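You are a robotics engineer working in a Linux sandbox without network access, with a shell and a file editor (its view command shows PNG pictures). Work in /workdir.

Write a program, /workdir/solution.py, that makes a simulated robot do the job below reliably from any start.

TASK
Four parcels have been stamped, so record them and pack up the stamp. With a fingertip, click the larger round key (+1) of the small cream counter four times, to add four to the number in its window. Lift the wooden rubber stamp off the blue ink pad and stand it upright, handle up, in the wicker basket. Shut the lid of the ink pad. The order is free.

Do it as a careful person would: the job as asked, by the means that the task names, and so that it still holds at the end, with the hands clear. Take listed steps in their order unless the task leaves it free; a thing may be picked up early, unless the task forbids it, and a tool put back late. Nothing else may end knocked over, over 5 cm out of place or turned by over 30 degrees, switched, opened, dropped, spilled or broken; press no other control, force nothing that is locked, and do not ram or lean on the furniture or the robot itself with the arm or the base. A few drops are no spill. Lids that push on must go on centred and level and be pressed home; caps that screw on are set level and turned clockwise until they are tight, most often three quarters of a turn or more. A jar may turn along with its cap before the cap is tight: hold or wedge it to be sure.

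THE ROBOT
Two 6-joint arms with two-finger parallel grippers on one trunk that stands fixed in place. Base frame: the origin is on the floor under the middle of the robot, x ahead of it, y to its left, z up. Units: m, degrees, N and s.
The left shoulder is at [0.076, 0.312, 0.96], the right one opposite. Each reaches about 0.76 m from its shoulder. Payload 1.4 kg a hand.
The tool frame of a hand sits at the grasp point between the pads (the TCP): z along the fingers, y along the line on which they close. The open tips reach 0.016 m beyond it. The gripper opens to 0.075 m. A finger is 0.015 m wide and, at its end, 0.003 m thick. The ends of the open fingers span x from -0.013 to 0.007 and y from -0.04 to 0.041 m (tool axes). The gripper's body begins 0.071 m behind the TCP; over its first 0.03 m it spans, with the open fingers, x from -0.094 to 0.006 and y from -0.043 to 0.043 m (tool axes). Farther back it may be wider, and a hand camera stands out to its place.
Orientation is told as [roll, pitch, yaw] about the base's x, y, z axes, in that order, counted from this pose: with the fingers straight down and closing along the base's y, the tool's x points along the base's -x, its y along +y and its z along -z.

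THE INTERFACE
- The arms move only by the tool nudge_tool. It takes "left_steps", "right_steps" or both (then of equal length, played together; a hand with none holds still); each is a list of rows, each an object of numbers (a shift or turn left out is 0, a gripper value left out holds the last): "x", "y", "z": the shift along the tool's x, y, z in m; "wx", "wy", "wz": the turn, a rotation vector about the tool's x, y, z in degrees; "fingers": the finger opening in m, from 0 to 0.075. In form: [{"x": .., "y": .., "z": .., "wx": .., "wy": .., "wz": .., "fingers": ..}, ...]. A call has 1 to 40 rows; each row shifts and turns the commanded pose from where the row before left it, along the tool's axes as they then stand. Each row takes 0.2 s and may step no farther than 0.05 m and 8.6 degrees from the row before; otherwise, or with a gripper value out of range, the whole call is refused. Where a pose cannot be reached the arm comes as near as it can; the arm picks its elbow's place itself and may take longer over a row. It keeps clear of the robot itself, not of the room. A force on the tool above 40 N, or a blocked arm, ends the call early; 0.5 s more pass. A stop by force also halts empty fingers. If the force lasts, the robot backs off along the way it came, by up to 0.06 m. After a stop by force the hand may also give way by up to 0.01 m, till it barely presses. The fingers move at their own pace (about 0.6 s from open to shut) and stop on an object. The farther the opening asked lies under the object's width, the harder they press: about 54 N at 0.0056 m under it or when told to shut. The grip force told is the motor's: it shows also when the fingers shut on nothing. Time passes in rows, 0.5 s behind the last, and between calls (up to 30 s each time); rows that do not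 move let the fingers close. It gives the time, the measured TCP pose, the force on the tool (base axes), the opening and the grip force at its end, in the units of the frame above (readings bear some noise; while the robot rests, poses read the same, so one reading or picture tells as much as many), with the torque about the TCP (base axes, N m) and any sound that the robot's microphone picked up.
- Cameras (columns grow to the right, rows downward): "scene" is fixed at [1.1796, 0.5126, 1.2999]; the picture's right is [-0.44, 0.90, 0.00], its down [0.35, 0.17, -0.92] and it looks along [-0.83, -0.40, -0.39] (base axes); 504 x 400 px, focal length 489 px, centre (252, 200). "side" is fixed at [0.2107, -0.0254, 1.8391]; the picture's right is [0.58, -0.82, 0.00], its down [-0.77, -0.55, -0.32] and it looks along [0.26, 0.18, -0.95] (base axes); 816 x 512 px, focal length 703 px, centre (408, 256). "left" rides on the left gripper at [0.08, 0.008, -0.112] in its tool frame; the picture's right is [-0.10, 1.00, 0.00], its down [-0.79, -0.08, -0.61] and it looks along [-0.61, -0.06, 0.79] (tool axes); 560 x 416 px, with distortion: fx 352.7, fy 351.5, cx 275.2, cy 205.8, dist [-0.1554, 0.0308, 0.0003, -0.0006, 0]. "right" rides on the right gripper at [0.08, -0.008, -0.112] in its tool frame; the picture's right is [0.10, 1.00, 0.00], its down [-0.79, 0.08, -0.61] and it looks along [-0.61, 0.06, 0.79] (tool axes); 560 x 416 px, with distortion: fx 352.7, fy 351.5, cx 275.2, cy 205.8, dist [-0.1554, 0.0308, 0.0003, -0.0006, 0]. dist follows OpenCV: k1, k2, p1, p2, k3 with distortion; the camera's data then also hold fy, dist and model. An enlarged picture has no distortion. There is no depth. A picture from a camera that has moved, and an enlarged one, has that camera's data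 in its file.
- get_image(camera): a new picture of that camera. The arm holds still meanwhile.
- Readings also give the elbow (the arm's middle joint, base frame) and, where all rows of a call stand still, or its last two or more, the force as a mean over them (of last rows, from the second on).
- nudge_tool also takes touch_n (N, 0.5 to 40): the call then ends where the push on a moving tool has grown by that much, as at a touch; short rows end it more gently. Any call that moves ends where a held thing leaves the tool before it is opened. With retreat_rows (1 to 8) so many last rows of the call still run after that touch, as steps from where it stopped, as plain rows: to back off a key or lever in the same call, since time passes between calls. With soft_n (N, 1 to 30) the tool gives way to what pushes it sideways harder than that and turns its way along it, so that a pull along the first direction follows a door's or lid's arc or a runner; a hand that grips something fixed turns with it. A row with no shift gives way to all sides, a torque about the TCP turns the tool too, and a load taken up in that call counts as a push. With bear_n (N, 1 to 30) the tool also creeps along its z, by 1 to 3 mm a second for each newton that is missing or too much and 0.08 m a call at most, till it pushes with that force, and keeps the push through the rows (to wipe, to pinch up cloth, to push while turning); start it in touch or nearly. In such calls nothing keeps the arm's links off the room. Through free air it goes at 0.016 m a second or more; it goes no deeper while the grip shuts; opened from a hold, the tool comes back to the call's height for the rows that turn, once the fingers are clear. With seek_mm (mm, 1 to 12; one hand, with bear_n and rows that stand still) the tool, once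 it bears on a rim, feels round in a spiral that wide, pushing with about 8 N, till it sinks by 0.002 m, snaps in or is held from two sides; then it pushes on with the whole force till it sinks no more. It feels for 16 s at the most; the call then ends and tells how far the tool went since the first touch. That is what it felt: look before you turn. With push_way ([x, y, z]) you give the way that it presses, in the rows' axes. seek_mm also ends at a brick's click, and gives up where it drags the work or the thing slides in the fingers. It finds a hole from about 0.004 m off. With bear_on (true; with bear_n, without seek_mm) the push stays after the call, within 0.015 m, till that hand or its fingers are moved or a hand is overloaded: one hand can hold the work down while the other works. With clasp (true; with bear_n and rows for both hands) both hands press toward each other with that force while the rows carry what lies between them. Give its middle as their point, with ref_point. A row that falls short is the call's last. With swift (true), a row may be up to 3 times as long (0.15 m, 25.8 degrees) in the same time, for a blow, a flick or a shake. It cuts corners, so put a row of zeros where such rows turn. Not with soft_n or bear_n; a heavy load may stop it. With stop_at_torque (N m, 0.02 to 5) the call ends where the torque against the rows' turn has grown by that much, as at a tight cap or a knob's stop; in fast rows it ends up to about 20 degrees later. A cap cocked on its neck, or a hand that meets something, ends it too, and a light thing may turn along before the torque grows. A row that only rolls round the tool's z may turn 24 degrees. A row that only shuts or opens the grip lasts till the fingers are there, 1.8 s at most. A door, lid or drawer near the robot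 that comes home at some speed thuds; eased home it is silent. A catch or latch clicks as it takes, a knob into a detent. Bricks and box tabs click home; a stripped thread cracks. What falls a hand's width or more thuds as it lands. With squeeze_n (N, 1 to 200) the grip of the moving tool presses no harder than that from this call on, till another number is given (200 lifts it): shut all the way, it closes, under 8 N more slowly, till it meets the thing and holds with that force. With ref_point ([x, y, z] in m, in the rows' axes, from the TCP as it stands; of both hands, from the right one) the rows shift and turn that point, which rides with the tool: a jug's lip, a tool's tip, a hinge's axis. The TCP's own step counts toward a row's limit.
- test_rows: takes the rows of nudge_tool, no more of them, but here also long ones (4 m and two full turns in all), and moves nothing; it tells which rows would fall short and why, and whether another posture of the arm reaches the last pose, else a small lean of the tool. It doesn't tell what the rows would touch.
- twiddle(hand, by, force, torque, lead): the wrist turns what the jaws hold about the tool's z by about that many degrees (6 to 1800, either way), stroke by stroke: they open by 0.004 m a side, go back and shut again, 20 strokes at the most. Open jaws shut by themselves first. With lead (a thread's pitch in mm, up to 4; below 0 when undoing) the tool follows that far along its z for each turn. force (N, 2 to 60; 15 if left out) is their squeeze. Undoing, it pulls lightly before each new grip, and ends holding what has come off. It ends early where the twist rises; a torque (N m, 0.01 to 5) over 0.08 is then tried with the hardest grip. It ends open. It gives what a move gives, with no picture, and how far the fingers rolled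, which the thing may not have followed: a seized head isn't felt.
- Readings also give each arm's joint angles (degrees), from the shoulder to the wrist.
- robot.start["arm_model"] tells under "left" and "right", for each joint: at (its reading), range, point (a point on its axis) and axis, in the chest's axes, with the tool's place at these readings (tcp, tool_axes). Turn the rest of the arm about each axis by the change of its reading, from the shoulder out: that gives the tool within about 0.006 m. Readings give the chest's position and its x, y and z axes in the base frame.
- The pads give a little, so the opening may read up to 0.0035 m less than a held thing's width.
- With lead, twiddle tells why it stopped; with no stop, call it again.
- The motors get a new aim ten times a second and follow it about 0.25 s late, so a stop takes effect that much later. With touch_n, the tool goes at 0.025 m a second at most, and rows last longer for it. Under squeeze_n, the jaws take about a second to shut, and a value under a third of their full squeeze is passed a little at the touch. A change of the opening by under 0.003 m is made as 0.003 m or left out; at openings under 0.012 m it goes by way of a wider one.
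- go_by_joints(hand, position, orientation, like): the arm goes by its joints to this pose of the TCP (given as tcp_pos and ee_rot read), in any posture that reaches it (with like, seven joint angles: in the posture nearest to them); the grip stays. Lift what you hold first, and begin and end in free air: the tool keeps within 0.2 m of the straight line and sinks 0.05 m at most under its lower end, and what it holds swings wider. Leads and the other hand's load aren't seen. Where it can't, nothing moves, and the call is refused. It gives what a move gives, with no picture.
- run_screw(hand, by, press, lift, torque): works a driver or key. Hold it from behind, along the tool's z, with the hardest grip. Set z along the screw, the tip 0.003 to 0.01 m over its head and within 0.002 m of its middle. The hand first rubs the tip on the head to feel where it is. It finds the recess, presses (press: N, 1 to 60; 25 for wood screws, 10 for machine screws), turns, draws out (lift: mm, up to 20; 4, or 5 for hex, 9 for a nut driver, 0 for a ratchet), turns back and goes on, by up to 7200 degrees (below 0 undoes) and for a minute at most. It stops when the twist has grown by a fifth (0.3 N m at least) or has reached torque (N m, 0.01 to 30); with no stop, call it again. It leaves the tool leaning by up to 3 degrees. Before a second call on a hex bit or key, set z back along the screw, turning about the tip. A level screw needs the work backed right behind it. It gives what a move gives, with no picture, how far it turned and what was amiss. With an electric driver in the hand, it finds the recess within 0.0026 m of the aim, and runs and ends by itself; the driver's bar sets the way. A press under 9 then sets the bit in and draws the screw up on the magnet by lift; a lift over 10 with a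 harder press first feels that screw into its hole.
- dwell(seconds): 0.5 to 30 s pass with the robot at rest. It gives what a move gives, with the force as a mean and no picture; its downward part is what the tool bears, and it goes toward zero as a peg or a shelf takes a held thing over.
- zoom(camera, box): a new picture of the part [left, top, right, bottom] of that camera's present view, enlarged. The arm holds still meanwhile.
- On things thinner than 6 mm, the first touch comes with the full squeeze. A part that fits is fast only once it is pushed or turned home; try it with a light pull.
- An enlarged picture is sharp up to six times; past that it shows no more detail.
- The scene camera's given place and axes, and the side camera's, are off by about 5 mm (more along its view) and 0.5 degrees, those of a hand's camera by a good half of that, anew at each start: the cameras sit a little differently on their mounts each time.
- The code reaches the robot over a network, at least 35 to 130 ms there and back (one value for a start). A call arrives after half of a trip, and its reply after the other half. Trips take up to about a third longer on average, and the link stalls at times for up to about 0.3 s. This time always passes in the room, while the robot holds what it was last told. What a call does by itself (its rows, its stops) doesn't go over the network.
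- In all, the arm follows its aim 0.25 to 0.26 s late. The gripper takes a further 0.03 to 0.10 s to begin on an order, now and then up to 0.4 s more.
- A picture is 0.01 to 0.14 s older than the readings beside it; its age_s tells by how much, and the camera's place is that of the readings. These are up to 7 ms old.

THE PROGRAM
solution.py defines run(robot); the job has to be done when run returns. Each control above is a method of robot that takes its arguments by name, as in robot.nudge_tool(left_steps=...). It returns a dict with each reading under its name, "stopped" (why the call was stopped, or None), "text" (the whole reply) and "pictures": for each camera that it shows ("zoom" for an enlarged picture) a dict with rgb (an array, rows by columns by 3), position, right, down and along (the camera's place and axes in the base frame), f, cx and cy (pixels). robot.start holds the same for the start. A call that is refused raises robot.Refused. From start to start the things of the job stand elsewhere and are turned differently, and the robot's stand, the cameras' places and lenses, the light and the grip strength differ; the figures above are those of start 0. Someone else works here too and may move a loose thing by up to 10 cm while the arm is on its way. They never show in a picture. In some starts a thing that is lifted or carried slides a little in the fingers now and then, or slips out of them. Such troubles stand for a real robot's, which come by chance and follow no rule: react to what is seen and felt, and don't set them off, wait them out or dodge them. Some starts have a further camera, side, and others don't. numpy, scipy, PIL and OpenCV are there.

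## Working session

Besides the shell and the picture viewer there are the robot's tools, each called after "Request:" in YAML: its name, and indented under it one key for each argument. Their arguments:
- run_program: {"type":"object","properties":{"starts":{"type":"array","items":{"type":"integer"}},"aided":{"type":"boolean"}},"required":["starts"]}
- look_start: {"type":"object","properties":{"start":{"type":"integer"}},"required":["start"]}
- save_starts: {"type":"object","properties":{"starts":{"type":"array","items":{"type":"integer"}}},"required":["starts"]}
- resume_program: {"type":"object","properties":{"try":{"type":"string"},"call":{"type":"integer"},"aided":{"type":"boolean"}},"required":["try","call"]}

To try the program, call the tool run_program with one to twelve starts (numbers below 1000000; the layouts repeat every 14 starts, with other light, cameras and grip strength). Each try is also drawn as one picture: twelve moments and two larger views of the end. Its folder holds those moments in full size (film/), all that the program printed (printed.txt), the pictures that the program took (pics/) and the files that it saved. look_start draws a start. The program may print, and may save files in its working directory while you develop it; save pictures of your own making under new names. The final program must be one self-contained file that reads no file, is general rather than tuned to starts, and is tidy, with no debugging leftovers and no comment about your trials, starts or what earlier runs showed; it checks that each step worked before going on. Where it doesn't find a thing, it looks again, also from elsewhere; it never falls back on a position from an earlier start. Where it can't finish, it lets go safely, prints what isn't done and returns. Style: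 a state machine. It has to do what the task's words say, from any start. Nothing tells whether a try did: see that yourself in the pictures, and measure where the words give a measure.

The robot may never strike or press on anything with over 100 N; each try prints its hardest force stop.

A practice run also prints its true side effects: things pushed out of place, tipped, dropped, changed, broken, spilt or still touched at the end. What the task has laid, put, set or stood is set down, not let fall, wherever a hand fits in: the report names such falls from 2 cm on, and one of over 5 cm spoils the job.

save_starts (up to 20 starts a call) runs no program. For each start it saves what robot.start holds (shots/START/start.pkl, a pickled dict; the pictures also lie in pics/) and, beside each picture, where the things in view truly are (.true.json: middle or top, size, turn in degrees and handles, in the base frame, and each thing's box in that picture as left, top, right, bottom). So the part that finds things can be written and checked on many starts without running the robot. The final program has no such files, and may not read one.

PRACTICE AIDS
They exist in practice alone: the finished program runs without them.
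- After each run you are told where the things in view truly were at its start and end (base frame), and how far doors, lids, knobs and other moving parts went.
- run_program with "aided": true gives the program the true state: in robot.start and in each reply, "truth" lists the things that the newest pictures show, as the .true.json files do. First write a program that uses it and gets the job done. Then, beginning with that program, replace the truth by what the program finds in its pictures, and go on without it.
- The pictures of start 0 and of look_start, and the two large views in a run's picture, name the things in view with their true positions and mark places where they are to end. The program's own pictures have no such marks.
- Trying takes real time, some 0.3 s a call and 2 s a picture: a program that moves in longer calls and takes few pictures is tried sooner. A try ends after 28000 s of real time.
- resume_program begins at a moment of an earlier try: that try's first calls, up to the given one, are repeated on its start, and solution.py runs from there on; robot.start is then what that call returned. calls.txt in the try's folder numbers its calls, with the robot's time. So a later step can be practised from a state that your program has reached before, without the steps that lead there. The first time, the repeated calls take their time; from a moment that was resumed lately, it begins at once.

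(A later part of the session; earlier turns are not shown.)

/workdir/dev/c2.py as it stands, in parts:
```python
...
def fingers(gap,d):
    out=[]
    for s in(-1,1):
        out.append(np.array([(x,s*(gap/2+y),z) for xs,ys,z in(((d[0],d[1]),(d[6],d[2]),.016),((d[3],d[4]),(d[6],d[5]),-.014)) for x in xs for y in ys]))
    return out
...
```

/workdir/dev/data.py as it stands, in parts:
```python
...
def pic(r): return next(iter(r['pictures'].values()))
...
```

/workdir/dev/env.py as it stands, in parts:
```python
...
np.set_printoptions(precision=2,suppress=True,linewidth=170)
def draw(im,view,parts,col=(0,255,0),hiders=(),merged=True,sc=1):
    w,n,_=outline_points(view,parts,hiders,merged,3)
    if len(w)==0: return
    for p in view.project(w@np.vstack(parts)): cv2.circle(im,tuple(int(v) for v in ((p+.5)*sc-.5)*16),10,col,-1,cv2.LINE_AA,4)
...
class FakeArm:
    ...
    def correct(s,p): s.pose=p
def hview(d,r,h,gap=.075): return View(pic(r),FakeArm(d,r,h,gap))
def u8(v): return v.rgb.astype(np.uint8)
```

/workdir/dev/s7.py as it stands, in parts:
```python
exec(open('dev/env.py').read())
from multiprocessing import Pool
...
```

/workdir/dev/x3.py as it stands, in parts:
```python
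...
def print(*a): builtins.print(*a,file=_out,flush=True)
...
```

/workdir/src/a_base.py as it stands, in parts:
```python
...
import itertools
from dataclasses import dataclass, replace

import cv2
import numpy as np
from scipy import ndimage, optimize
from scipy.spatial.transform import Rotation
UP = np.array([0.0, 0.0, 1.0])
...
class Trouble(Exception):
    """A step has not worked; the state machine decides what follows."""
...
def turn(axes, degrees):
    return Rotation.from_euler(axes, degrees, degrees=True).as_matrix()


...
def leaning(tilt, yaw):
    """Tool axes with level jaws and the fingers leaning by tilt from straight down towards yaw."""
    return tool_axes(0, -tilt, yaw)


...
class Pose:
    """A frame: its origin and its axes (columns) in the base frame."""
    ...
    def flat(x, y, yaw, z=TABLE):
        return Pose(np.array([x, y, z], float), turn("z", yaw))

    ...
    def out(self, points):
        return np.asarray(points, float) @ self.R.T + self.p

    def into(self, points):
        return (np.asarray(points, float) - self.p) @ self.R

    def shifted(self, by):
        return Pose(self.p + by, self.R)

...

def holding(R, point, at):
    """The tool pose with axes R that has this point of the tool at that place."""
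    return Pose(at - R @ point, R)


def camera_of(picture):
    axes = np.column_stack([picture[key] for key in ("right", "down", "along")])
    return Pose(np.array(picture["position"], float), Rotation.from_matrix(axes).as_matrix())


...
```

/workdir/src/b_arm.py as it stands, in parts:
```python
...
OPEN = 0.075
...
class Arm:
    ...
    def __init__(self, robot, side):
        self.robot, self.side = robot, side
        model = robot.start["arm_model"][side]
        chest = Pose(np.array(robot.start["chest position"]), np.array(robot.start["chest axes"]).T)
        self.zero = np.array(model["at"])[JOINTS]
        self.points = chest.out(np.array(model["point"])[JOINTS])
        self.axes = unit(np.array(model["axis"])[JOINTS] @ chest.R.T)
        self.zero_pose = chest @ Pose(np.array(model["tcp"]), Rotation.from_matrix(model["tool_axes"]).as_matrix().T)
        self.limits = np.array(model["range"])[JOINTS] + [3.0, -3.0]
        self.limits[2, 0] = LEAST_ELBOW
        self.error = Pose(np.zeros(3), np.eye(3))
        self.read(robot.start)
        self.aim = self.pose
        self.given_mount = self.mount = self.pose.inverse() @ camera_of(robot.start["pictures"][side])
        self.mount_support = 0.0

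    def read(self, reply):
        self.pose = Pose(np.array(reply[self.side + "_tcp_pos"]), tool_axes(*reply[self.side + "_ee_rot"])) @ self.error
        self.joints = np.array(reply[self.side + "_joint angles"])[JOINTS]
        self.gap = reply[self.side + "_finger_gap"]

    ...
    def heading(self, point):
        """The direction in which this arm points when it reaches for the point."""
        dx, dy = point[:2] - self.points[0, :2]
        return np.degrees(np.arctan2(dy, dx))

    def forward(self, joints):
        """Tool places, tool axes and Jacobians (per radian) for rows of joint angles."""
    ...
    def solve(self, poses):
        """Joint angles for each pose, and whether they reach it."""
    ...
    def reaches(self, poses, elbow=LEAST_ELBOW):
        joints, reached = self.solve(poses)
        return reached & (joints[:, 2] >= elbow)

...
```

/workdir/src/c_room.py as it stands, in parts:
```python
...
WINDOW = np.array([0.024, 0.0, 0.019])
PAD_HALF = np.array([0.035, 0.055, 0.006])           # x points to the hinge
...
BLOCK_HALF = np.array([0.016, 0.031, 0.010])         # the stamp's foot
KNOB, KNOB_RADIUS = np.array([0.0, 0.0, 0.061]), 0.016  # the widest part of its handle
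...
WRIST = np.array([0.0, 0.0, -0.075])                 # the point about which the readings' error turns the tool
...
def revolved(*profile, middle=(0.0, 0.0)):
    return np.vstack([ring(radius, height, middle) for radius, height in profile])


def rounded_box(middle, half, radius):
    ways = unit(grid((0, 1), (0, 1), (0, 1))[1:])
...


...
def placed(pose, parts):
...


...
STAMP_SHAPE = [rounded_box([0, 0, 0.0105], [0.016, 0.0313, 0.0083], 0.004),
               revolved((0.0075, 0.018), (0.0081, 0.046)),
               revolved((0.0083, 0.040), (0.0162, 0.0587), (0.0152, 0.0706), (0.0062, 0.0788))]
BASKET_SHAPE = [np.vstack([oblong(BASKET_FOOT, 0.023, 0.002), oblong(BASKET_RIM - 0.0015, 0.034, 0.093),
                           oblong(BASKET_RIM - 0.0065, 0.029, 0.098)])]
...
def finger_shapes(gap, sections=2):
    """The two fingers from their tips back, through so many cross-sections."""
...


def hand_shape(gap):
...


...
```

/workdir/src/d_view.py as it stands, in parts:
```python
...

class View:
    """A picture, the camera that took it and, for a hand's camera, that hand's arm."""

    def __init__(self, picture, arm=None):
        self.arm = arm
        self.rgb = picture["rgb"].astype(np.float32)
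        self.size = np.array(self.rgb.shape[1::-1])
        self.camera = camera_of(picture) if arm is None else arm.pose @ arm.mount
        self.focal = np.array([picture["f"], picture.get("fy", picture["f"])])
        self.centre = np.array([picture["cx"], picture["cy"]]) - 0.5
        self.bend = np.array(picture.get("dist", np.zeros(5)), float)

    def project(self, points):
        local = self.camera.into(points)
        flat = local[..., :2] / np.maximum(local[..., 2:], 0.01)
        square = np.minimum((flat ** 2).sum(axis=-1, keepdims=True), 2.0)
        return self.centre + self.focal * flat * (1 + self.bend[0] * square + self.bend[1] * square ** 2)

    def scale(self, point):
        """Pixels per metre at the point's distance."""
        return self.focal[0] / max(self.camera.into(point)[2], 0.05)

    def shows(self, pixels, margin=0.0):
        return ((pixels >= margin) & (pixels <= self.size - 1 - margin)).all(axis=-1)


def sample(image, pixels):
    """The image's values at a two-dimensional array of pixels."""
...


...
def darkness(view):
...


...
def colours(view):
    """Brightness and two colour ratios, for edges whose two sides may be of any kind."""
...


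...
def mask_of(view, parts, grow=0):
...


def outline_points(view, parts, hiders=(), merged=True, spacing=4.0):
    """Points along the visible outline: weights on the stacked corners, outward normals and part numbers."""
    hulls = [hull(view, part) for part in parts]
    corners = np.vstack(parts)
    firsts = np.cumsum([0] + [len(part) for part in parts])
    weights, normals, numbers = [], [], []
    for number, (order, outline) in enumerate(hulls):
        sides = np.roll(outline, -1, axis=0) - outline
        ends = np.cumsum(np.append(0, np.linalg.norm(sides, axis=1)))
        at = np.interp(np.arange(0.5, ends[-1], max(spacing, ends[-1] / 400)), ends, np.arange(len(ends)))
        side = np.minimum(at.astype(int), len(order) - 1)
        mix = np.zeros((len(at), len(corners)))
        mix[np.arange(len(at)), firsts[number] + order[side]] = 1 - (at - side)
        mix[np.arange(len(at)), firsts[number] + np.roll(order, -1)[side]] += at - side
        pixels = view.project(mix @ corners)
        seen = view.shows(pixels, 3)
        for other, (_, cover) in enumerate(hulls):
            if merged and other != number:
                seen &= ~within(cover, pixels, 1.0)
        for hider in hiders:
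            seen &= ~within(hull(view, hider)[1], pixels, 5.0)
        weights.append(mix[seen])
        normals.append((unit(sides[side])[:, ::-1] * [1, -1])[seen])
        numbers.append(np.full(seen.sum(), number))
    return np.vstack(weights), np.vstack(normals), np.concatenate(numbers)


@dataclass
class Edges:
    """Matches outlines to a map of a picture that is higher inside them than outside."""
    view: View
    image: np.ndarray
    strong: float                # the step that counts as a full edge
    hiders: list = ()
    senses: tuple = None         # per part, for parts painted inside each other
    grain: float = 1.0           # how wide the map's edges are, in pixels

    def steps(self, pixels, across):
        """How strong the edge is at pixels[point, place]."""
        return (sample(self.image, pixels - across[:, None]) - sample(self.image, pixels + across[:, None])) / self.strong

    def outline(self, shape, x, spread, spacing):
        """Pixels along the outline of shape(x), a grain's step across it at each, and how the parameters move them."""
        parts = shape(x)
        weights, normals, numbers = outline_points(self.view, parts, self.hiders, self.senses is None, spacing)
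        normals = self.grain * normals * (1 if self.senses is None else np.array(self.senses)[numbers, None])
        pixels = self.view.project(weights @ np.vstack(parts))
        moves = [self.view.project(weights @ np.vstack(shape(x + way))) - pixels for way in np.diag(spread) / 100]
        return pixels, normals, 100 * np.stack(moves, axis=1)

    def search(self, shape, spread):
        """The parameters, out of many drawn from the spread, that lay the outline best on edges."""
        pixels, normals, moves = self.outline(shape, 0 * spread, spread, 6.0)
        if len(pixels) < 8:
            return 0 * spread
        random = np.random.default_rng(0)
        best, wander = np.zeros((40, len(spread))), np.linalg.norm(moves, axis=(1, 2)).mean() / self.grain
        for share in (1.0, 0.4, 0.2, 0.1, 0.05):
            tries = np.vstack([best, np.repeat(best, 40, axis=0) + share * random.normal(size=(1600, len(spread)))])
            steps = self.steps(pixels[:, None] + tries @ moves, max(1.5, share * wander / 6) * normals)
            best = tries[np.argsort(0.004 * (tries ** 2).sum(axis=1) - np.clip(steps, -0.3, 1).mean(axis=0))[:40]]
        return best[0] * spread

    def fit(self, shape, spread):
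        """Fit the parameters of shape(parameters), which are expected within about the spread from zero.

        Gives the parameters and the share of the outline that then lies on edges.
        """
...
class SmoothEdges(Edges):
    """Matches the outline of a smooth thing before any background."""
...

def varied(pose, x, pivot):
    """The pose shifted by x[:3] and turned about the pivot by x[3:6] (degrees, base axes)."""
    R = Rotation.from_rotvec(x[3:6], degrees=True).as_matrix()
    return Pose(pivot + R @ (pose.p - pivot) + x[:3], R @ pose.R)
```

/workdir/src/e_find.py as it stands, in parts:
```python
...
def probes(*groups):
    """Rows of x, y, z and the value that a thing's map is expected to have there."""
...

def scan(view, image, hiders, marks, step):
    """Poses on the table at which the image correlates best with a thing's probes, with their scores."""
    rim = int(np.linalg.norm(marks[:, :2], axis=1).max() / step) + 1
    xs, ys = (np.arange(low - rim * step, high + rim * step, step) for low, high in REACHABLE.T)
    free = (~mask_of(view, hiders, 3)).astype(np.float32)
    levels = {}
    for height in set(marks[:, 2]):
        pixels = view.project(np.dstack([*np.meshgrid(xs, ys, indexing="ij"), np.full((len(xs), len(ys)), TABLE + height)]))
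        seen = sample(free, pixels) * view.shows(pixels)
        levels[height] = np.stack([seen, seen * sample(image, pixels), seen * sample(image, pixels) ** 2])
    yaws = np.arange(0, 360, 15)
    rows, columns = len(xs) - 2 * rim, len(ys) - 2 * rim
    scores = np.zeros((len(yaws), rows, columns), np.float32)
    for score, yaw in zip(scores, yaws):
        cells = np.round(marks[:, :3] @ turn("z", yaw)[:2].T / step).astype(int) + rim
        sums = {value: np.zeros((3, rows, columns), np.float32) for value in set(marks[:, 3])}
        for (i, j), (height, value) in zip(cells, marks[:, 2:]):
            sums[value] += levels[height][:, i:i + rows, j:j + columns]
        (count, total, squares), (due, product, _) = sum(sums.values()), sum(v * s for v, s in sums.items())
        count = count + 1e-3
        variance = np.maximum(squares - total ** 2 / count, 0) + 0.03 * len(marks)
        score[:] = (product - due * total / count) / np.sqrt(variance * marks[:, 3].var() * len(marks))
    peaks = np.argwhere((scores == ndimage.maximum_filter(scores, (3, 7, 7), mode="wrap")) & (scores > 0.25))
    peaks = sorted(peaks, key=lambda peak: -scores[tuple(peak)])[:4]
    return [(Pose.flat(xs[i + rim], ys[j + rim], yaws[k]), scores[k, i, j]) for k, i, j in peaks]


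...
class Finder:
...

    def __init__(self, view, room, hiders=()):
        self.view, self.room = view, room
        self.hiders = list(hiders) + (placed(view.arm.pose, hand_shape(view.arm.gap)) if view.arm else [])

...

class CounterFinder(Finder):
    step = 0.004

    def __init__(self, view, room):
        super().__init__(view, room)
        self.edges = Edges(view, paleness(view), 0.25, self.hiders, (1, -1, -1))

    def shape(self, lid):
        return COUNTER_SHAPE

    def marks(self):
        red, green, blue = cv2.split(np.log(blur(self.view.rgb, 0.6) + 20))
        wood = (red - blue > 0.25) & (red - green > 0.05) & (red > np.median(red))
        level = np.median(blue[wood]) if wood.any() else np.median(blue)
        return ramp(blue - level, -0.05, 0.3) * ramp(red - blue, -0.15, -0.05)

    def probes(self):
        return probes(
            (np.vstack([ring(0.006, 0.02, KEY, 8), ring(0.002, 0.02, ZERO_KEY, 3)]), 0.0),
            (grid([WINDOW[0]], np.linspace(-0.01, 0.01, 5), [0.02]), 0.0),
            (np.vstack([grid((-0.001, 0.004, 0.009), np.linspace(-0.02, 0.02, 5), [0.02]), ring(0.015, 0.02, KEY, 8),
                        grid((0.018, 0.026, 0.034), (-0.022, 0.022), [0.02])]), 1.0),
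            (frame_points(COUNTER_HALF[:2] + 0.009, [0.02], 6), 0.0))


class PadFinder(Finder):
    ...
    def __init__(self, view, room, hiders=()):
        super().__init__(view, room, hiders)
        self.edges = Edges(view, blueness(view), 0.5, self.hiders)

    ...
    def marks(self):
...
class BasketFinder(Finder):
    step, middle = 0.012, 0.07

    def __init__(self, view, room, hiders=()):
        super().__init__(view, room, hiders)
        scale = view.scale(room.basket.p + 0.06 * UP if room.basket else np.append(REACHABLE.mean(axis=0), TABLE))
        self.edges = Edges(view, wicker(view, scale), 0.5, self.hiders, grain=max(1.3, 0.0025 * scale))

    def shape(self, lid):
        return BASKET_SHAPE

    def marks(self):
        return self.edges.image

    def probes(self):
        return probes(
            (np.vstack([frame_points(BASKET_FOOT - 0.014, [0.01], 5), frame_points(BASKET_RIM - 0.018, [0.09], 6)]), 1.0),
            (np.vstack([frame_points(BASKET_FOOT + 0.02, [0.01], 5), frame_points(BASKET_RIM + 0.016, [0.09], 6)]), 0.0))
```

```bash
cd /workdir && python3 - <<'EOF'
s=open('src/e_find.py').read()
a=s.index('@dataclass\nclass Sighting'); b=s.index('class CounterFinder')
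s=s[:a]+'''@dataclass
class Sighting:
    """A thing as fitted to one picture, and the motion that takes it to where the camera's pose made it seem."""
    pose: Pose
    support: float
    error: Pose
    lid: float


class Finder:
    """Finds one thing that rests on a level surface in one picture."""
    step = 0.01                # of the scan
    middle = 0.02 * UP
    enough = 0.55              # the share of its outline that has to lie on edges
    lid_spread = ()

    def __init__(self, view, room):
        self.view, self.room = view, room

    def fit(self, guess, shift=0.012, twist=5.0, lid=None):
        """Fit the thing's place and turn together with the camera's height and lean."""
        arm, middle = self.view.arm, guess.out(self.middle)
        pivot, lean = (arm.pose.out(WRIST), 3.0) if arm else (self.view.camera.p, 0.4)

        def sighting(x, support=0.0):
            error = varied(ORIGIN, [0, 0, *x[3:6], 0], pivot)
            eye, aim = error.into([self.view.camera.p, middle + [x[0], x[1], 0]])
            move = eye + (aim - eye) * (middle - eye)[2] / (aim - eye)[2] - middle
            return Sighting(varied(guess, [*move, 0, 0, x[2]], middle), support, error,
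                            (self.room.lid if lid is None else lid) + sum(x[6:]))

        def shape(x):
            seen = sighting(x)
            return placed(seen.error @ seen.pose, self.shape(seen.lid))

        return sighting(*self.edges.fit(shape, [shift, shift, twist, 0.003, lean, lean, *self.lid_spread]))

    def anywhere(self):
        return [self.fit(pose, 1.5 * self.step, 9.0) for pose in scan(self.view, self.marks(), self.probes(), self.step)]

    def find(self, guess=None):
        """The thing near the guess or, failing that, anywhere in the picture; None if it does not show."""
        found = [] if guess is None else [self.fit(guess)]
        if not found or found[0].support < self.enough + 0.2:
            found += self.anywhere()
        return max((seen for seen in found if seen.support > self.enough), key=lambda seen: seen.support, default=None)


'''+s[b:]
s=s.replace("def scan(view, image, hiders, marks, step):","def scan(view, image, marks, step):").replace("mask_of(view, hiders, 3)","mask_of(view, view.hiders, 3)")
s=s.replace("thing's probes, with their scores.","thing's probes.").replace("return [(Pose.flat(xs[i + rim], ys[j + rim], yaws[k]), scores[k, i, j]) for k, i, j in peaks]","return [Pose.flat(xs[i + rim], ys[j + rim], yaws[k]) for k, i, j in peaks]")
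s=s.replace("0.25, self.hiders, (1, -1, -1))","0.25, senses=(1, -1, -1))").replace("view, room, hiders=()","view, room").replace("view, room, hiders)","view, room)").replace("0.5, self.hiders)","0.5)").replace("0.5, self.hiders, grain","0.5, grain")
s=s.replace("step, middle = 0.012, 0.07","step, middle = 0.012, 0.07 * UP")
s=s.rstrip()+'''


class StampFinder(Finder):
    middle = 0.04 * UP
    enough = 0.6

    def __init__(self, view, room):
        super().__init__(view, room)
        self.edges = SmoothEdges(view, colours(view), 0.15)

    def shape(self, lid):
        return STAMP_SHAPE

    def anywhere(self):
        return [self.fit(self.room.pad @ Pose.flat(0, y, 0, 2 * PAD_HALF[2]), 0.01, 15.0) for y in (0, -0.025, 0.025)]

    def in_hand(self, hold):
        """How the stamp sits in the tool frame, fitted from how it sat before."""
        def moved(x):
            return varied(hold, [x[0], 0, *x[1:]], hold.out(KNOB))

        x, support = self.edges.fit(lambda x: placed(self.view.arm.pose @ moved(x), STAMP_SHAPE), [0.003, 0.003, 3, 6, 4])
        return moved(x) if support > self.enough else None


FINDERS = {"counter": CounterFinder, "pad": PadFinder, "basket": BasketFinder, "stamp": StampFinder}


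def align_camera(view):
    """Find from the open fingertips where the hand's camera truly sits on its mount."""
    arm = view.arm
    stumps = np.array([(x, y, z) for x, z in ((0.001, -0.012), (-0.06, -0.05)) for y in (-0.07, 0.07)])
    edges = Edges(replace(view, camera=arm.given_mount, hiders=[stumps]), darkness(view), 0.35)
    shift, support = edges.fit(lambda x: [part - arm.given_mount.R @ x for part in finger_shapes(OPEN)], [0.002, 0.002, 0.005])
    if support > max(arm.mount_support, 0.5):
        arm.mount, arm.mount_support = arm.given_mount.shifted(arm.given_mount.R @ shift), support


def window_picture(view, counter):
    """The counter's window seen from straight above, at four pixels per millimetre."""
    down, right = np.mgrid[-32:32, -72:72] + 0.5
    return sample(view.rgb.mean(axis=2), view.project(counter.out(WINDOW - np.dstack([down, right, 0 * down]) / 4000)))


'''
open('src/e_find.py','w').write(s)

s=open('src/d_view.py').read()
a=s.index('class View'); b=s.index('    def project')
s=s[:a]+'''@dataclass
class View:
    """A picture with its camera, the arm that carries the camera, if any, and the shapes that hide part of it."""
    rgb: np.ndarray
    camera: Pose
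    focal: np.ndarray
    centre: np.ndarray
    bend: np.ndarray
    arm: Arm = None
    hiders: list = ()

    @staticmethod
    def of(picture):
        return View(picture["rgb"].astype(np.float32), camera_of(picture),
                    np.array([picture["f"], picture.get("fy", picture["f"])]),
                    np.array([picture["cx"], picture["cy"]]) - 0.5, np.array(picture.get("dist", np.zeros(5)), float))

    @property
    def size(self):
        return np.array(self.rgb.shape[1::-1])

    def riding(self, arm, hold=None):
        """This view as it is taken by the arm where it stands, with its hand and what that holds in the way."""
        hiders = hand_shape(arm.gap) + ([] if hold is None else placed(hold, STAMP_COVER))
        return replace(self, camera=arm.pose @ arm.mount, arm=arm, hiders=placed(arm.pose, hiders))

'''+s[b:]
s=s.replace("    hiders: list = ()\n    senses","    senses").replace("outline_points(self.view, parts, self.hiders, self.senses is None, spacing)","outline_points(self.view, parts, self.senses is None, spacing)")
s=s.replace("def outline_points(view, parts, hiders=(), merged=True, spacing=4.0):","def outline_points(view, parts, merged, spacing):").replace("for hider in hiders:","for hider in view.hiders:")
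a=s.index('def varied'); var=s[a:]; s=s[:a]
open('src/d_view.py','w').write(s)
s=open('src/a_base.py').read()
s=s.replace("def holding(","ORIGIN = Pose(np.zeros(3), np.eye(3))\n\n\n"+var.rstrip()+"\n\n\ndef holding(")
s=s.replace("from dataclasses import dataclass, replace\n","from dataclasses import dataclass, replace\nfrom enum import Enum, auto\n").replace("from scipy import ndimage, optimize","from scipy import ndimage")
open('src/a_base.py','w').write(s)
s=open('src/b_arm.py').read()
s=s.replace("self.error = Pose(np.zeros(3), np.eye(3))","self.error = ORIGIN")
s=s.rstrip()+'''

    def swing(self, start, goal):
        """Poses from start to goal along which all joints turn evenly, so that each can be reached."""
        joints, reached = self.solve([start, goal])
        if not reached[1]:
            raise Trouble(f"a pose lies out of the {self.side} hand's reach")
        count = 2 + int(np.abs(joints[1] - joints[0]).max() / 4)
        places, axes, _ = self.forward(np.linspace(*joints, count)[1:-1].reshape(-1, 6)) if count > 2 else ([], [], None)
        return [Pose(p, R) for p, R in zip(places, axes)] + [goal]

    def leant(self, poses, elbow=35.0):
        """The first of the poses that can be reached with the elbow bent that far."""
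        reached = self.reaches(poses, elbow)
        if not reached.any():
            raise Trouble(f"a place lies out of the {self.side} hand's reach")
        return poses[reached.argmax()]

    def facing(self, target, distance, tilt):
        """The pose, leaning by tilt or as much more as it must, that has the target so far ahead of the fingers."""
        return self.leant([holding(leaning(t, self.heading(target)), UP * distance, target) for t in np.arange(tilt, 66, 2.5)])

    def moved_to(self, pose, place):
        """The pose taken to another place, leaning farther where it must."""
        return self.leant([Pose(place, pose.R @ turn("y", -more)) for more in np.arange(0, 41, 2.5)], 28.0)


'''
open('src/b_arm.py','w').write(s)
s=open('src/c_room.py').read()
s=s.replace("BASKET_SHAPE = ","STAMP_COVER = [rounded_box(UP * BLOCK_HALF, BLOCK_HALF + 0.004, 0.001), revolved((0.012, 0.02), (0.02, 0.055), (0.02, 0.082))]\nBASKET_SHAPE = ")
open('src/c_room.py','w').write(s)
s=open('dev/env.py').read()
s=s.replace("def draw(im,view,parts,col=(0,255,0),hiders=(),merged=True,sc=1):","def draw(im,view,parts,col=(0,255,0),merged=True,sc=1):").replace("outline_points(view,parts,hiders,merged,3)","outline_points(view,parts,merged,3)")
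s=s.replace("return View(pic(r),FakeArm(d,r,h,gap))","return View.of(pic(r)).riding(FakeArm(d,r,h,gap))")
open('dev/env.py','w').write(s)
EOF
python3 - <<'EOF'
exec(open('/workdir/dev/env.py').read()) if False else None
import numpy as np
from scipy.spatial.transform import Rotation as R
ta=lambda r,p,y:R.from_euler('xyz',[r,p,y],degrees=True).as_matrix()@np.diag([-1.,1,-1])
A=ta(0,-20,30); print(np.round(A[:,2],3)); 
for s in(-10,10): print(s,np.round((A@R.from_euler('y',s,degrees=True).as_matrix())[:,2],3))
EOF
```

```text
[ 0.296  0.171 -0.94 ]
-10 [ 0.433  0.25  -0.866]
10 [ 0.15   0.087 -0.985]
```

```bash
cd /workdir && ls -la . src dev runs && wc -l src/*.py && cat src/a_base.py src/b_arm.py
```

```text
.:
total 64
drwxr-xr-x  9 agent agent  4096 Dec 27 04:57 .
drwxr-xr-x 22 root  root   4096 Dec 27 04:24 ..
drwxr-xr-x  2 agent agent  4096 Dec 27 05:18 dev
drwxr-xr-x  2 agent agent  4096 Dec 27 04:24 pics
drwxr-xr-x 20 agent agent  4096 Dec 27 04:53 runs
drwxr-xr-x 36 agent agent  4096 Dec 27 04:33 shots
-rw-r--r--  1 agent agent 20738 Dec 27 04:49 solution.py
drwxr-xr-x  2 agent agent  4096 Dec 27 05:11 src
drwxr-xr-x  3 agent agent  4096 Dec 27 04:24 start0
drwxr-xr-x  2 agent agent  4096 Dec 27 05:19 tmp

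dev:
total 128
drwxr-xr-x 2 agent agent 4096 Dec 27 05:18 .
drwxr-xr-x 9 agent agent 4096 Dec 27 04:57 ..
-rw-r--r-- 1 agent agent 1012 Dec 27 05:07 b1.py
-rw-r--r-- 1 agent agent 1618 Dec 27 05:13 b2.py
-rwxr-xr-x 1 agent agent   75 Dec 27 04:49 brief.sh
-rw-r--r-- 1 agent agent 2187 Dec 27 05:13 bundle.py
-rw-r--r-- 1 agent agent 1276 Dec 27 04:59 c1.py
-rw-r--r-- 1 agent agent 1608 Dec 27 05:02 c2.py
-rw-r--r-- 1 agent agent  630 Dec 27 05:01 c3.py
-rw-r--r-- 1 agent agent 2213 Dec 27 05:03 c4.py
-rw-r--r-- 1 agent agent 1522 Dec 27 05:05 c5.py
-rw-r--r-- 1 agent agent 1314 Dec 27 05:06 c6.py
-rw-r--r-- 1 agent agent  291 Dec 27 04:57 data.py
-rw-r--r-- 1 agent agent 1696 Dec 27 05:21 env.py
-rw-r--r-- 1 agent agent 1347 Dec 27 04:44 f1.py
-rw-r--r-- 1 agent agent  904 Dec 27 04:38 g1.py
-rw-r--r-- 1 agent agent 1090 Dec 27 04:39 g2.py
-rw-r--r-- 1 agent agent 1265 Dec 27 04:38 geo.py
-rw-r--r-- 1 agent agent 2027 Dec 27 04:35 kin.py
-rw-r--r-- 1 agent agent  889 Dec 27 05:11 s1.py
-rw-r--r-- 1 agent agent 1048 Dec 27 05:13 s2.py
-rw-r--r-- 1 agent agent 1643 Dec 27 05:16 s3.py
-rw-r--r-- 1 agent agent 1318 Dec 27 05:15 s4.py
-rw-r--r-- 1 agent agent  693 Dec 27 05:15 s5.py
-rw-r--r-- 1 agent agent  888 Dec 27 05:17 s6.py
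-rw-r--r-- 1 agent agent 1531 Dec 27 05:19 s7.py
-rw-r--r-- 1 agent agent 1019 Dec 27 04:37 sheet.py
-rw-r--r-- 1 agent agent 1413 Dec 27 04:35 x1.py
-rw-r--r-- 1 agent agent 3889 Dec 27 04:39 x2.py
-rw-r--r-- 1 agent agent 7548 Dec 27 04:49 x3.py
-rw-r--r-- 1 agent agent 3339 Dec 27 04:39 xlib.py

runs:
total 80
drwxr-xr-x 20 agent agent 4096 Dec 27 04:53 .
drwxr-xr-x  9 agent agent 4096 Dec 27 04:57 ..
drwxr-xr-x  4 agent agent 4096 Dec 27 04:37 003_start3
drwxr-xr-x  4 agent agent 4096 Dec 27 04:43 004_start3
drwxr-xr-x  4 agent agent 4096 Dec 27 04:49 005_start0
drwxr-xr-x  4 agent agent 4096 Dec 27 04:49 005_start1
drwxr-xr-x  4 agent agent 4096 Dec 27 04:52 006_start0
drwxr-xr-x  4 agent agent 4096 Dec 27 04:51 006_start1
drwxr-xr-x  4 agent agent 4096 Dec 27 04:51 006_start2
drwxr-xr-x  4 agent agent 4096 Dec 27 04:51 006_start4
drwxr-xr-x  4 agent agent 4096 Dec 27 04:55 007_start10
drwxr-xr-x  4 agent agent 4096 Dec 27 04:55 007_start11
drwxr-xr-x  4 agent agent 4096 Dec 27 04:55 007_start12
drwxr-xr-x  4 agent agent 4096 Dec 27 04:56 007_start13
drwxr-xr-x  4 agent agent 4096 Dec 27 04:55 007_start17
drwxr-xr-x  4 agent agent 4096 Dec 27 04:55 007_start5
drwxr-xr-x  4 agent agent 4096 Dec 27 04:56 007_start6
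drwxr-xr-x  4 agent agent 4096 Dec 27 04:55 007_start7
drwxr-xr-x  4 agent agent 4096 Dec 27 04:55 007_start8
drwxr-xr-x  4 agent agent 4096 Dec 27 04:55 007_start9

src:
total 56
drwxr-xr-x 2 agent agent 4096 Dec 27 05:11 .
drwxr-xr-x 9 agent agent 4096 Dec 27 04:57 ..
-rw-r--r-- 1 agent agent 3129 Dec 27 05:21 a_base.py
-rw-r--r-- 1 agent agent 8488 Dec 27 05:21 b_arm.py
-rw-r--r-- 1 agent agent 6840 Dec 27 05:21 c_room.py
-rw-r--r-- 1 agent agent 9860 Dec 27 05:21 d_view.py
-rw-r--r-- 1 agent agent 8949 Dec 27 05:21 e_find.py
  107 src/a_base.py
  163 src/b_arm.py
  137 src/c_room.py
  206 src/d_view.py
  201 src/e_find.py
  814 total
"""Click the counter four times, stand the stamp in the basket and shut the ink pad.

The readings of the arms are some millimetres and degrees off, so every thing is first
found roughly in wide pictures and then measured against the fingertips in close pictures
of the hand that is to touch it. Units: metres and degrees.
"""
import itertools
from dataclasses import dataclass, replace
from enum import Enum, auto

import cv2
import numpy as np
from scipy import ndimage
from scipy.spatial.transform import Rotation

UP = np.array([0.0, 0.0, 1.0])
TABLE = 0.78


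class Trouble(Exception):
    """A step has not worked; the state machine decides what follows."""


# ---------------------------------------------------------------- geometry

def turn(axes, degrees):
    return Rotation.from_euler(axes, degrees, degrees=True).as_matrix()


def unit(v):
    return v / np.maximum(np.linalg.norm(v, axis=-1, keepdims=True), 1e-12)


def wrap(degrees, period=360.0):
    return (degrees + period / 2) % period - period / 2


def tool_axes(roll, pitch, yaw):
    return turn("xyz", [roll, pitch, yaw]) @ np.diag([-1.0, 1.0, -1.0])


def leaning(tilt, yaw):
    """Tool axes with level jaws and the fingers leaning by tilt from straight down towards yaw."""
    return tool_axes(0, -tilt, yaw)


@dataclass
class Pose:
    """A frame: its origin and its axes (columns) in the base frame."""
    p: np.ndarray
    R: np.ndarray

    @staticmethod
    def flat(x, y, yaw, z=TABLE):
        return Pose(np.array([x, y, z], float), turn("z", yaw))

    @property
    def yaw(self):
        return np.degrees(np.arctan2(self.R[1, 0], self.R[0, 0]))

    def out(self, points):
        return np.asarray(points, float) @ self.R.T + self.p

    def into(self, points):
        return (np.asarray(points, float) - self.p) @ self.R

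    def shifted(self, by):
        return Pose(self.p + by, self.R)

    def towards(self, other, share):
        twist = Rotation.from_matrix(self.R.T @ other.R).as_rotvec()
        return Pose(self.p + share * (other.p - self.p),
                    self.R @ Rotation.from_rotvec(share * twist).as_matrix())

    def angle_to(self, other):
        return np.degrees(Rotation.from_matrix(self.R.T @ other.R).magnitude())

    def __matmul__(self, other):
        return Pose(self.out(other.p), self.R @ other.R)

    def inverse(self):
        return Pose(-self.p @ self.R, self.R.T)


ORIGIN = Pose(np.zeros(3), np.eye(3))


def varied(pose, x, pivot):
    """The pose shifted by x[:3] and turned about the pivot by x[3:6] (degrees, base axes)."""
    R = Rotation.from_rotvec(x[3:6], degrees=True).as_matrix()
    return Pose(pivot + R @ (pose.p - pivot) + x[:3], R @ pose.R)


def holding(R, point, at):
    """The tool pose with axes R that has this point of the tool at that place."""
    return Pose(at - R @ point, R)


def camera_of(picture):
    axes = np.column_stack([picture[key] for key in ("right", "down", "along")])
    return Pose(np.array(picture["position"], float), Rotation.from_matrix(axes).as_matrix())


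def grid(*lines):
    return np.array(list(itertools.product(*lines)), float)


# ---------------------------------------------------------------- arms

OPEN = 0.075
JOINTS = [0, 1, 3, 4, 5, 6]
JOINT_LAG = np.array([0.2, 0.6, 0.45, 0.5, 0.3, 0.35])  # how far friction keeps each joint behind its aim
LEAST_ELBOW = 24.0


class Arm:
    """One arm: its kinematics, where its tool is and where it was last told to go.

    All poses are the tool's true ones, as far as the hand's pictures have shown the readings' error.
    """

    def __init__(self, robot, side):
        self.robot, self.side = robot, side
        model = robot.start["arm_model"][side]
        chest = Pose(np.array(robot.start["chest position"]), np.array(robot.start["chest axes"]).T)
        self.zero = np.array(model["at"])[JOINTS]
        self.points = chest.out(np.array(model["point"])[JOINTS])
        self.axes = unit(np.array(model["axis"])[JOINTS] @ chest.R.T)
        self.zero_pose = chest @ Pose(np.array(model["tcp"]), Rotation.from_matrix(model["tool_axes"]).as_matrix().T)
        self.limits = np.array(model["range"])[JOINTS] + [3.0, -3.0]
        self.limits[2, 0] = LEAST_ELBOW
        self.error = ORIGIN
        self.read(robot.start)
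        self.aim = self.pose
        self.given_mount = self.mount = self.pose.inverse() @ camera_of(robot.start["pictures"][side])
        self.mount_support = 0.0

    def read(self, reply):
        self.pose = Pose(np.array(reply[self.side + "_tcp_pos"]), tool_axes(*reply[self.side + "_ee_rot"])) @ self.error
        self.joints = np.array(reply[self.side + "_joint angles"])[JOINTS]
        self.gap = reply[self.side + "_finger_gap"]

    def correct(self, true_pose):
        """Take note that the tool truly stands at this pose."""
        change = self.pose.inverse() @ true_pose
        self.error, self.zero_pose, self.aim = self.error @ change, self.zero_pose @ change, self.aim @ change
        self.pose = true_pose

    def heading(self, point):
        """The direction in which this arm points when it reaches for the point."""
        dx, dy = point[:2] - self.points[0, :2]
        return np.degrees(np.arctan2(dy, dx))

    def forward(self, joints):
        """Tool places, tool axes and Jacobians (per radian) for rows of joint angles."""
        R = np.tile(np.eye(3), (len(joints), 1, 1))
        shift = np.zeros((len(joints), 3))
        lines = []
        for point, axis, angle in zip(self.points, self.axes, np.radians(joints - self.zero).T):
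            lines.append((R @ point + shift, R @ axis))
            R = R @ Rotation.from_rotvec(angle[:, None] * axis).as_matrix()
            shift = lines[-1][0] - R @ point
        p = R @ self.zero_pose.p + shift
        jacobian = np.stack([np.hstack([np.cross(axis, p - point), axis]) for point, axis in lines], axis=2)
        return p, R @ self.zero_pose.R, jacobian

    def solve(self, poses):
        """Joint angles for each pose, and whether they reach it."""
        goal_p, goal_R = np.array([t.p for t in poses]), np.array([t.R for t in poses])
        joints = np.tile(self.zero, (len(poses), 1))
        for _ in range(22):
            p, R, jacobian = self.forward(joints)
            miss = np.hstack([goal_p - p, Rotation.from_matrix(goal_R @ R.transpose(0, 2, 1)).as_rotvec()])
            back = jacobian.transpose(0, 2, 1)
            step = np.degrees(np.linalg.solve(back @ jacobian + 1e-5 * np.eye(6), back @ miss[..., None])[..., 0])
            step /= np.maximum(1.0, np.abs(step).max(axis=1, keepdims=True) / 15)
            joints = np.clip(joints + step, *self.limits.T)
        return joints, np.linalg.norm(miss * [1, 1, 1, 0.1, 0.1, 0.1], axis=1) < 5e-4

    def reaches(self, poses, elbow=LEAST_ELBOW):
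        joints, reached = self.solve(poses)
        return reached & (joints[:, 2] >= elbow)

    def follow(self, poses, step=0.03, fingers=None, **options):
        """Go through the poses in straight lines, by so many metres a row."""
        rows, last = [], self.aim
        for pose in poses:
            first = last
            count = int(max(1, np.ceil(np.linalg.norm(pose.p - first.p) / step), np.ceil(first.angle_to(pose) / 6)))
            for i in range(count):
                now = first.towards(pose, (i + 1) / count)
                change = self.error @ last.inverse() @ now @ self.error.inverse()
                twist = Rotation.from_matrix(change.R).as_rotvec(degrees=True)
                row = dict(zip(("x", "y", "z", "wx", "wy", "wz"), map(float, (*change.p, *twist))))
                rows.append((row if fingers is None else dict(row, fingers=fingers), now))
                last = now
        for i in range(0, len(rows), 40):
            part = rows[i:i + 40]
            try:
                reply = self.robot.nudge_tool(**{self.side + "_steps": [row for row, _ in part]}, **options)
            except self.robot.Refused as refusal:
                raise Trouble(f"a move was refused: {refusal}")
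            self.read(reply)
            self.aim = part[-1][1]
            if reply["stopped"] or "out of reach" in reply["text"]:
                self.aim = self.pose
                raise Trouble(f"the {self.side} hand did not get there: {reply['stopped'] or 'out of reach'}")

    def go(self, pose, **options):
        self.follow([pose], **options)

    def set_fingers(self, opening, **options):
        self.follow([self.aim], fingers=opening, **options)

    def offset(self, a, b):
        """The joint turns (degrees) that lead from pose a to the near pose b."""
        jacobian = self.forward(self.joints[None])[2][0]
        change = np.hstack([b.p - a.p, Rotation.from_matrix(b.R @ a.R.T).as_rotvec()])
        return np.degrees(np.linalg.solve(jacobian, change))

    def led(self, pose, joints, lead):
        """The pose that lies so many degrees of each joint ahead of this one."""
        change = self.forward(joints[None])[2][0] @ np.radians(lead)
        return Pose(pose.p + change[:3], Rotation.from_rotvec(change[3:]).as_matrix() @ pose.R)

    def ahead(self, poses):
        """Aims that make the arm pass through these poses in spite of its friction."""
        joints, reached = self.solve(poses)
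        if not reached.all():
            raise Trouble(f"a pose lies out of the {self.side} hand's reach")
        turns = np.diff(np.vstack([self.joints, joints]), axis=0)
        return [self.led(pose, q, JOINT_LAG * np.clip(change / 0.2, -1, 1))
                for pose, q, change in zip(poses, joints, turns)]

    def settle(self, pose, within=0.0015, step=0.02):
        """Bring the tool's reading to the pose, making up for the friction of each joint."""
        self.follow(self.ahead([self.pose.towards(pose, 0.7), pose])[1:], step=step)
        for _ in range(4):
            if np.linalg.norm(self.pose.p - pose.p) < within:
                break
            missing, push = self.offset(self.pose, pose), self.offset(self.pose, self.aim)
            way = np.sign(missing)
            lead = way * np.clip(way * push, 0.7 * JOINT_LAG, 2.5 * JOINT_LAG)
            self.go(self.led(pose, self.joints, np.where(np.abs(missing) > 0.06, lead, 0.7 * push)), step=step)

    def swing(self, start, goal):
        """Poses from start to goal along which all joints turn evenly, so that each can be reached."""
        joints, reached = self.solve([start, goal])
        if not reached[1]:
            raise Trouble(f"a pose lies out of the {self.side} hand's reach")
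        count = 2 + int(np.abs(joints[1] - joints[0]).max() / 4)
        places, axes, _ = self.forward(np.linspace(*joints, count)[1:-1].reshape(-1, 6)) if count > 2 else ([], [], None)
        return [Pose(p, R) for p, R in zip(places, axes)] + [goal]

    def leant(self, poses, elbow=35.0):
        """The first of the poses that can be reached with the elbow bent that far."""
        reached = self.reaches(poses, elbow)
        if not reached.any():
            raise Trouble(f"a place lies out of the {self.side} hand's reach")
        return poses[reached.argmax()]

    def facing(self, target, distance, tilt):
        """The pose, leaning by tilt or as much more as it must, that has the target so far ahead of the fingers."""
        return self.leant([holding(leaning(t, self.heading(target)), UP * distance, target) for t in np.arange(tilt, 66, 2.5)])

    def moved_to(self, pose, place):
        """The pose taken to another place, leaning farther where it must."""
        return self.leant([Pose(place, pose.R @ turn("y", -more)) for more in np.arange(0, 41, 2.5)], 28.0)
```

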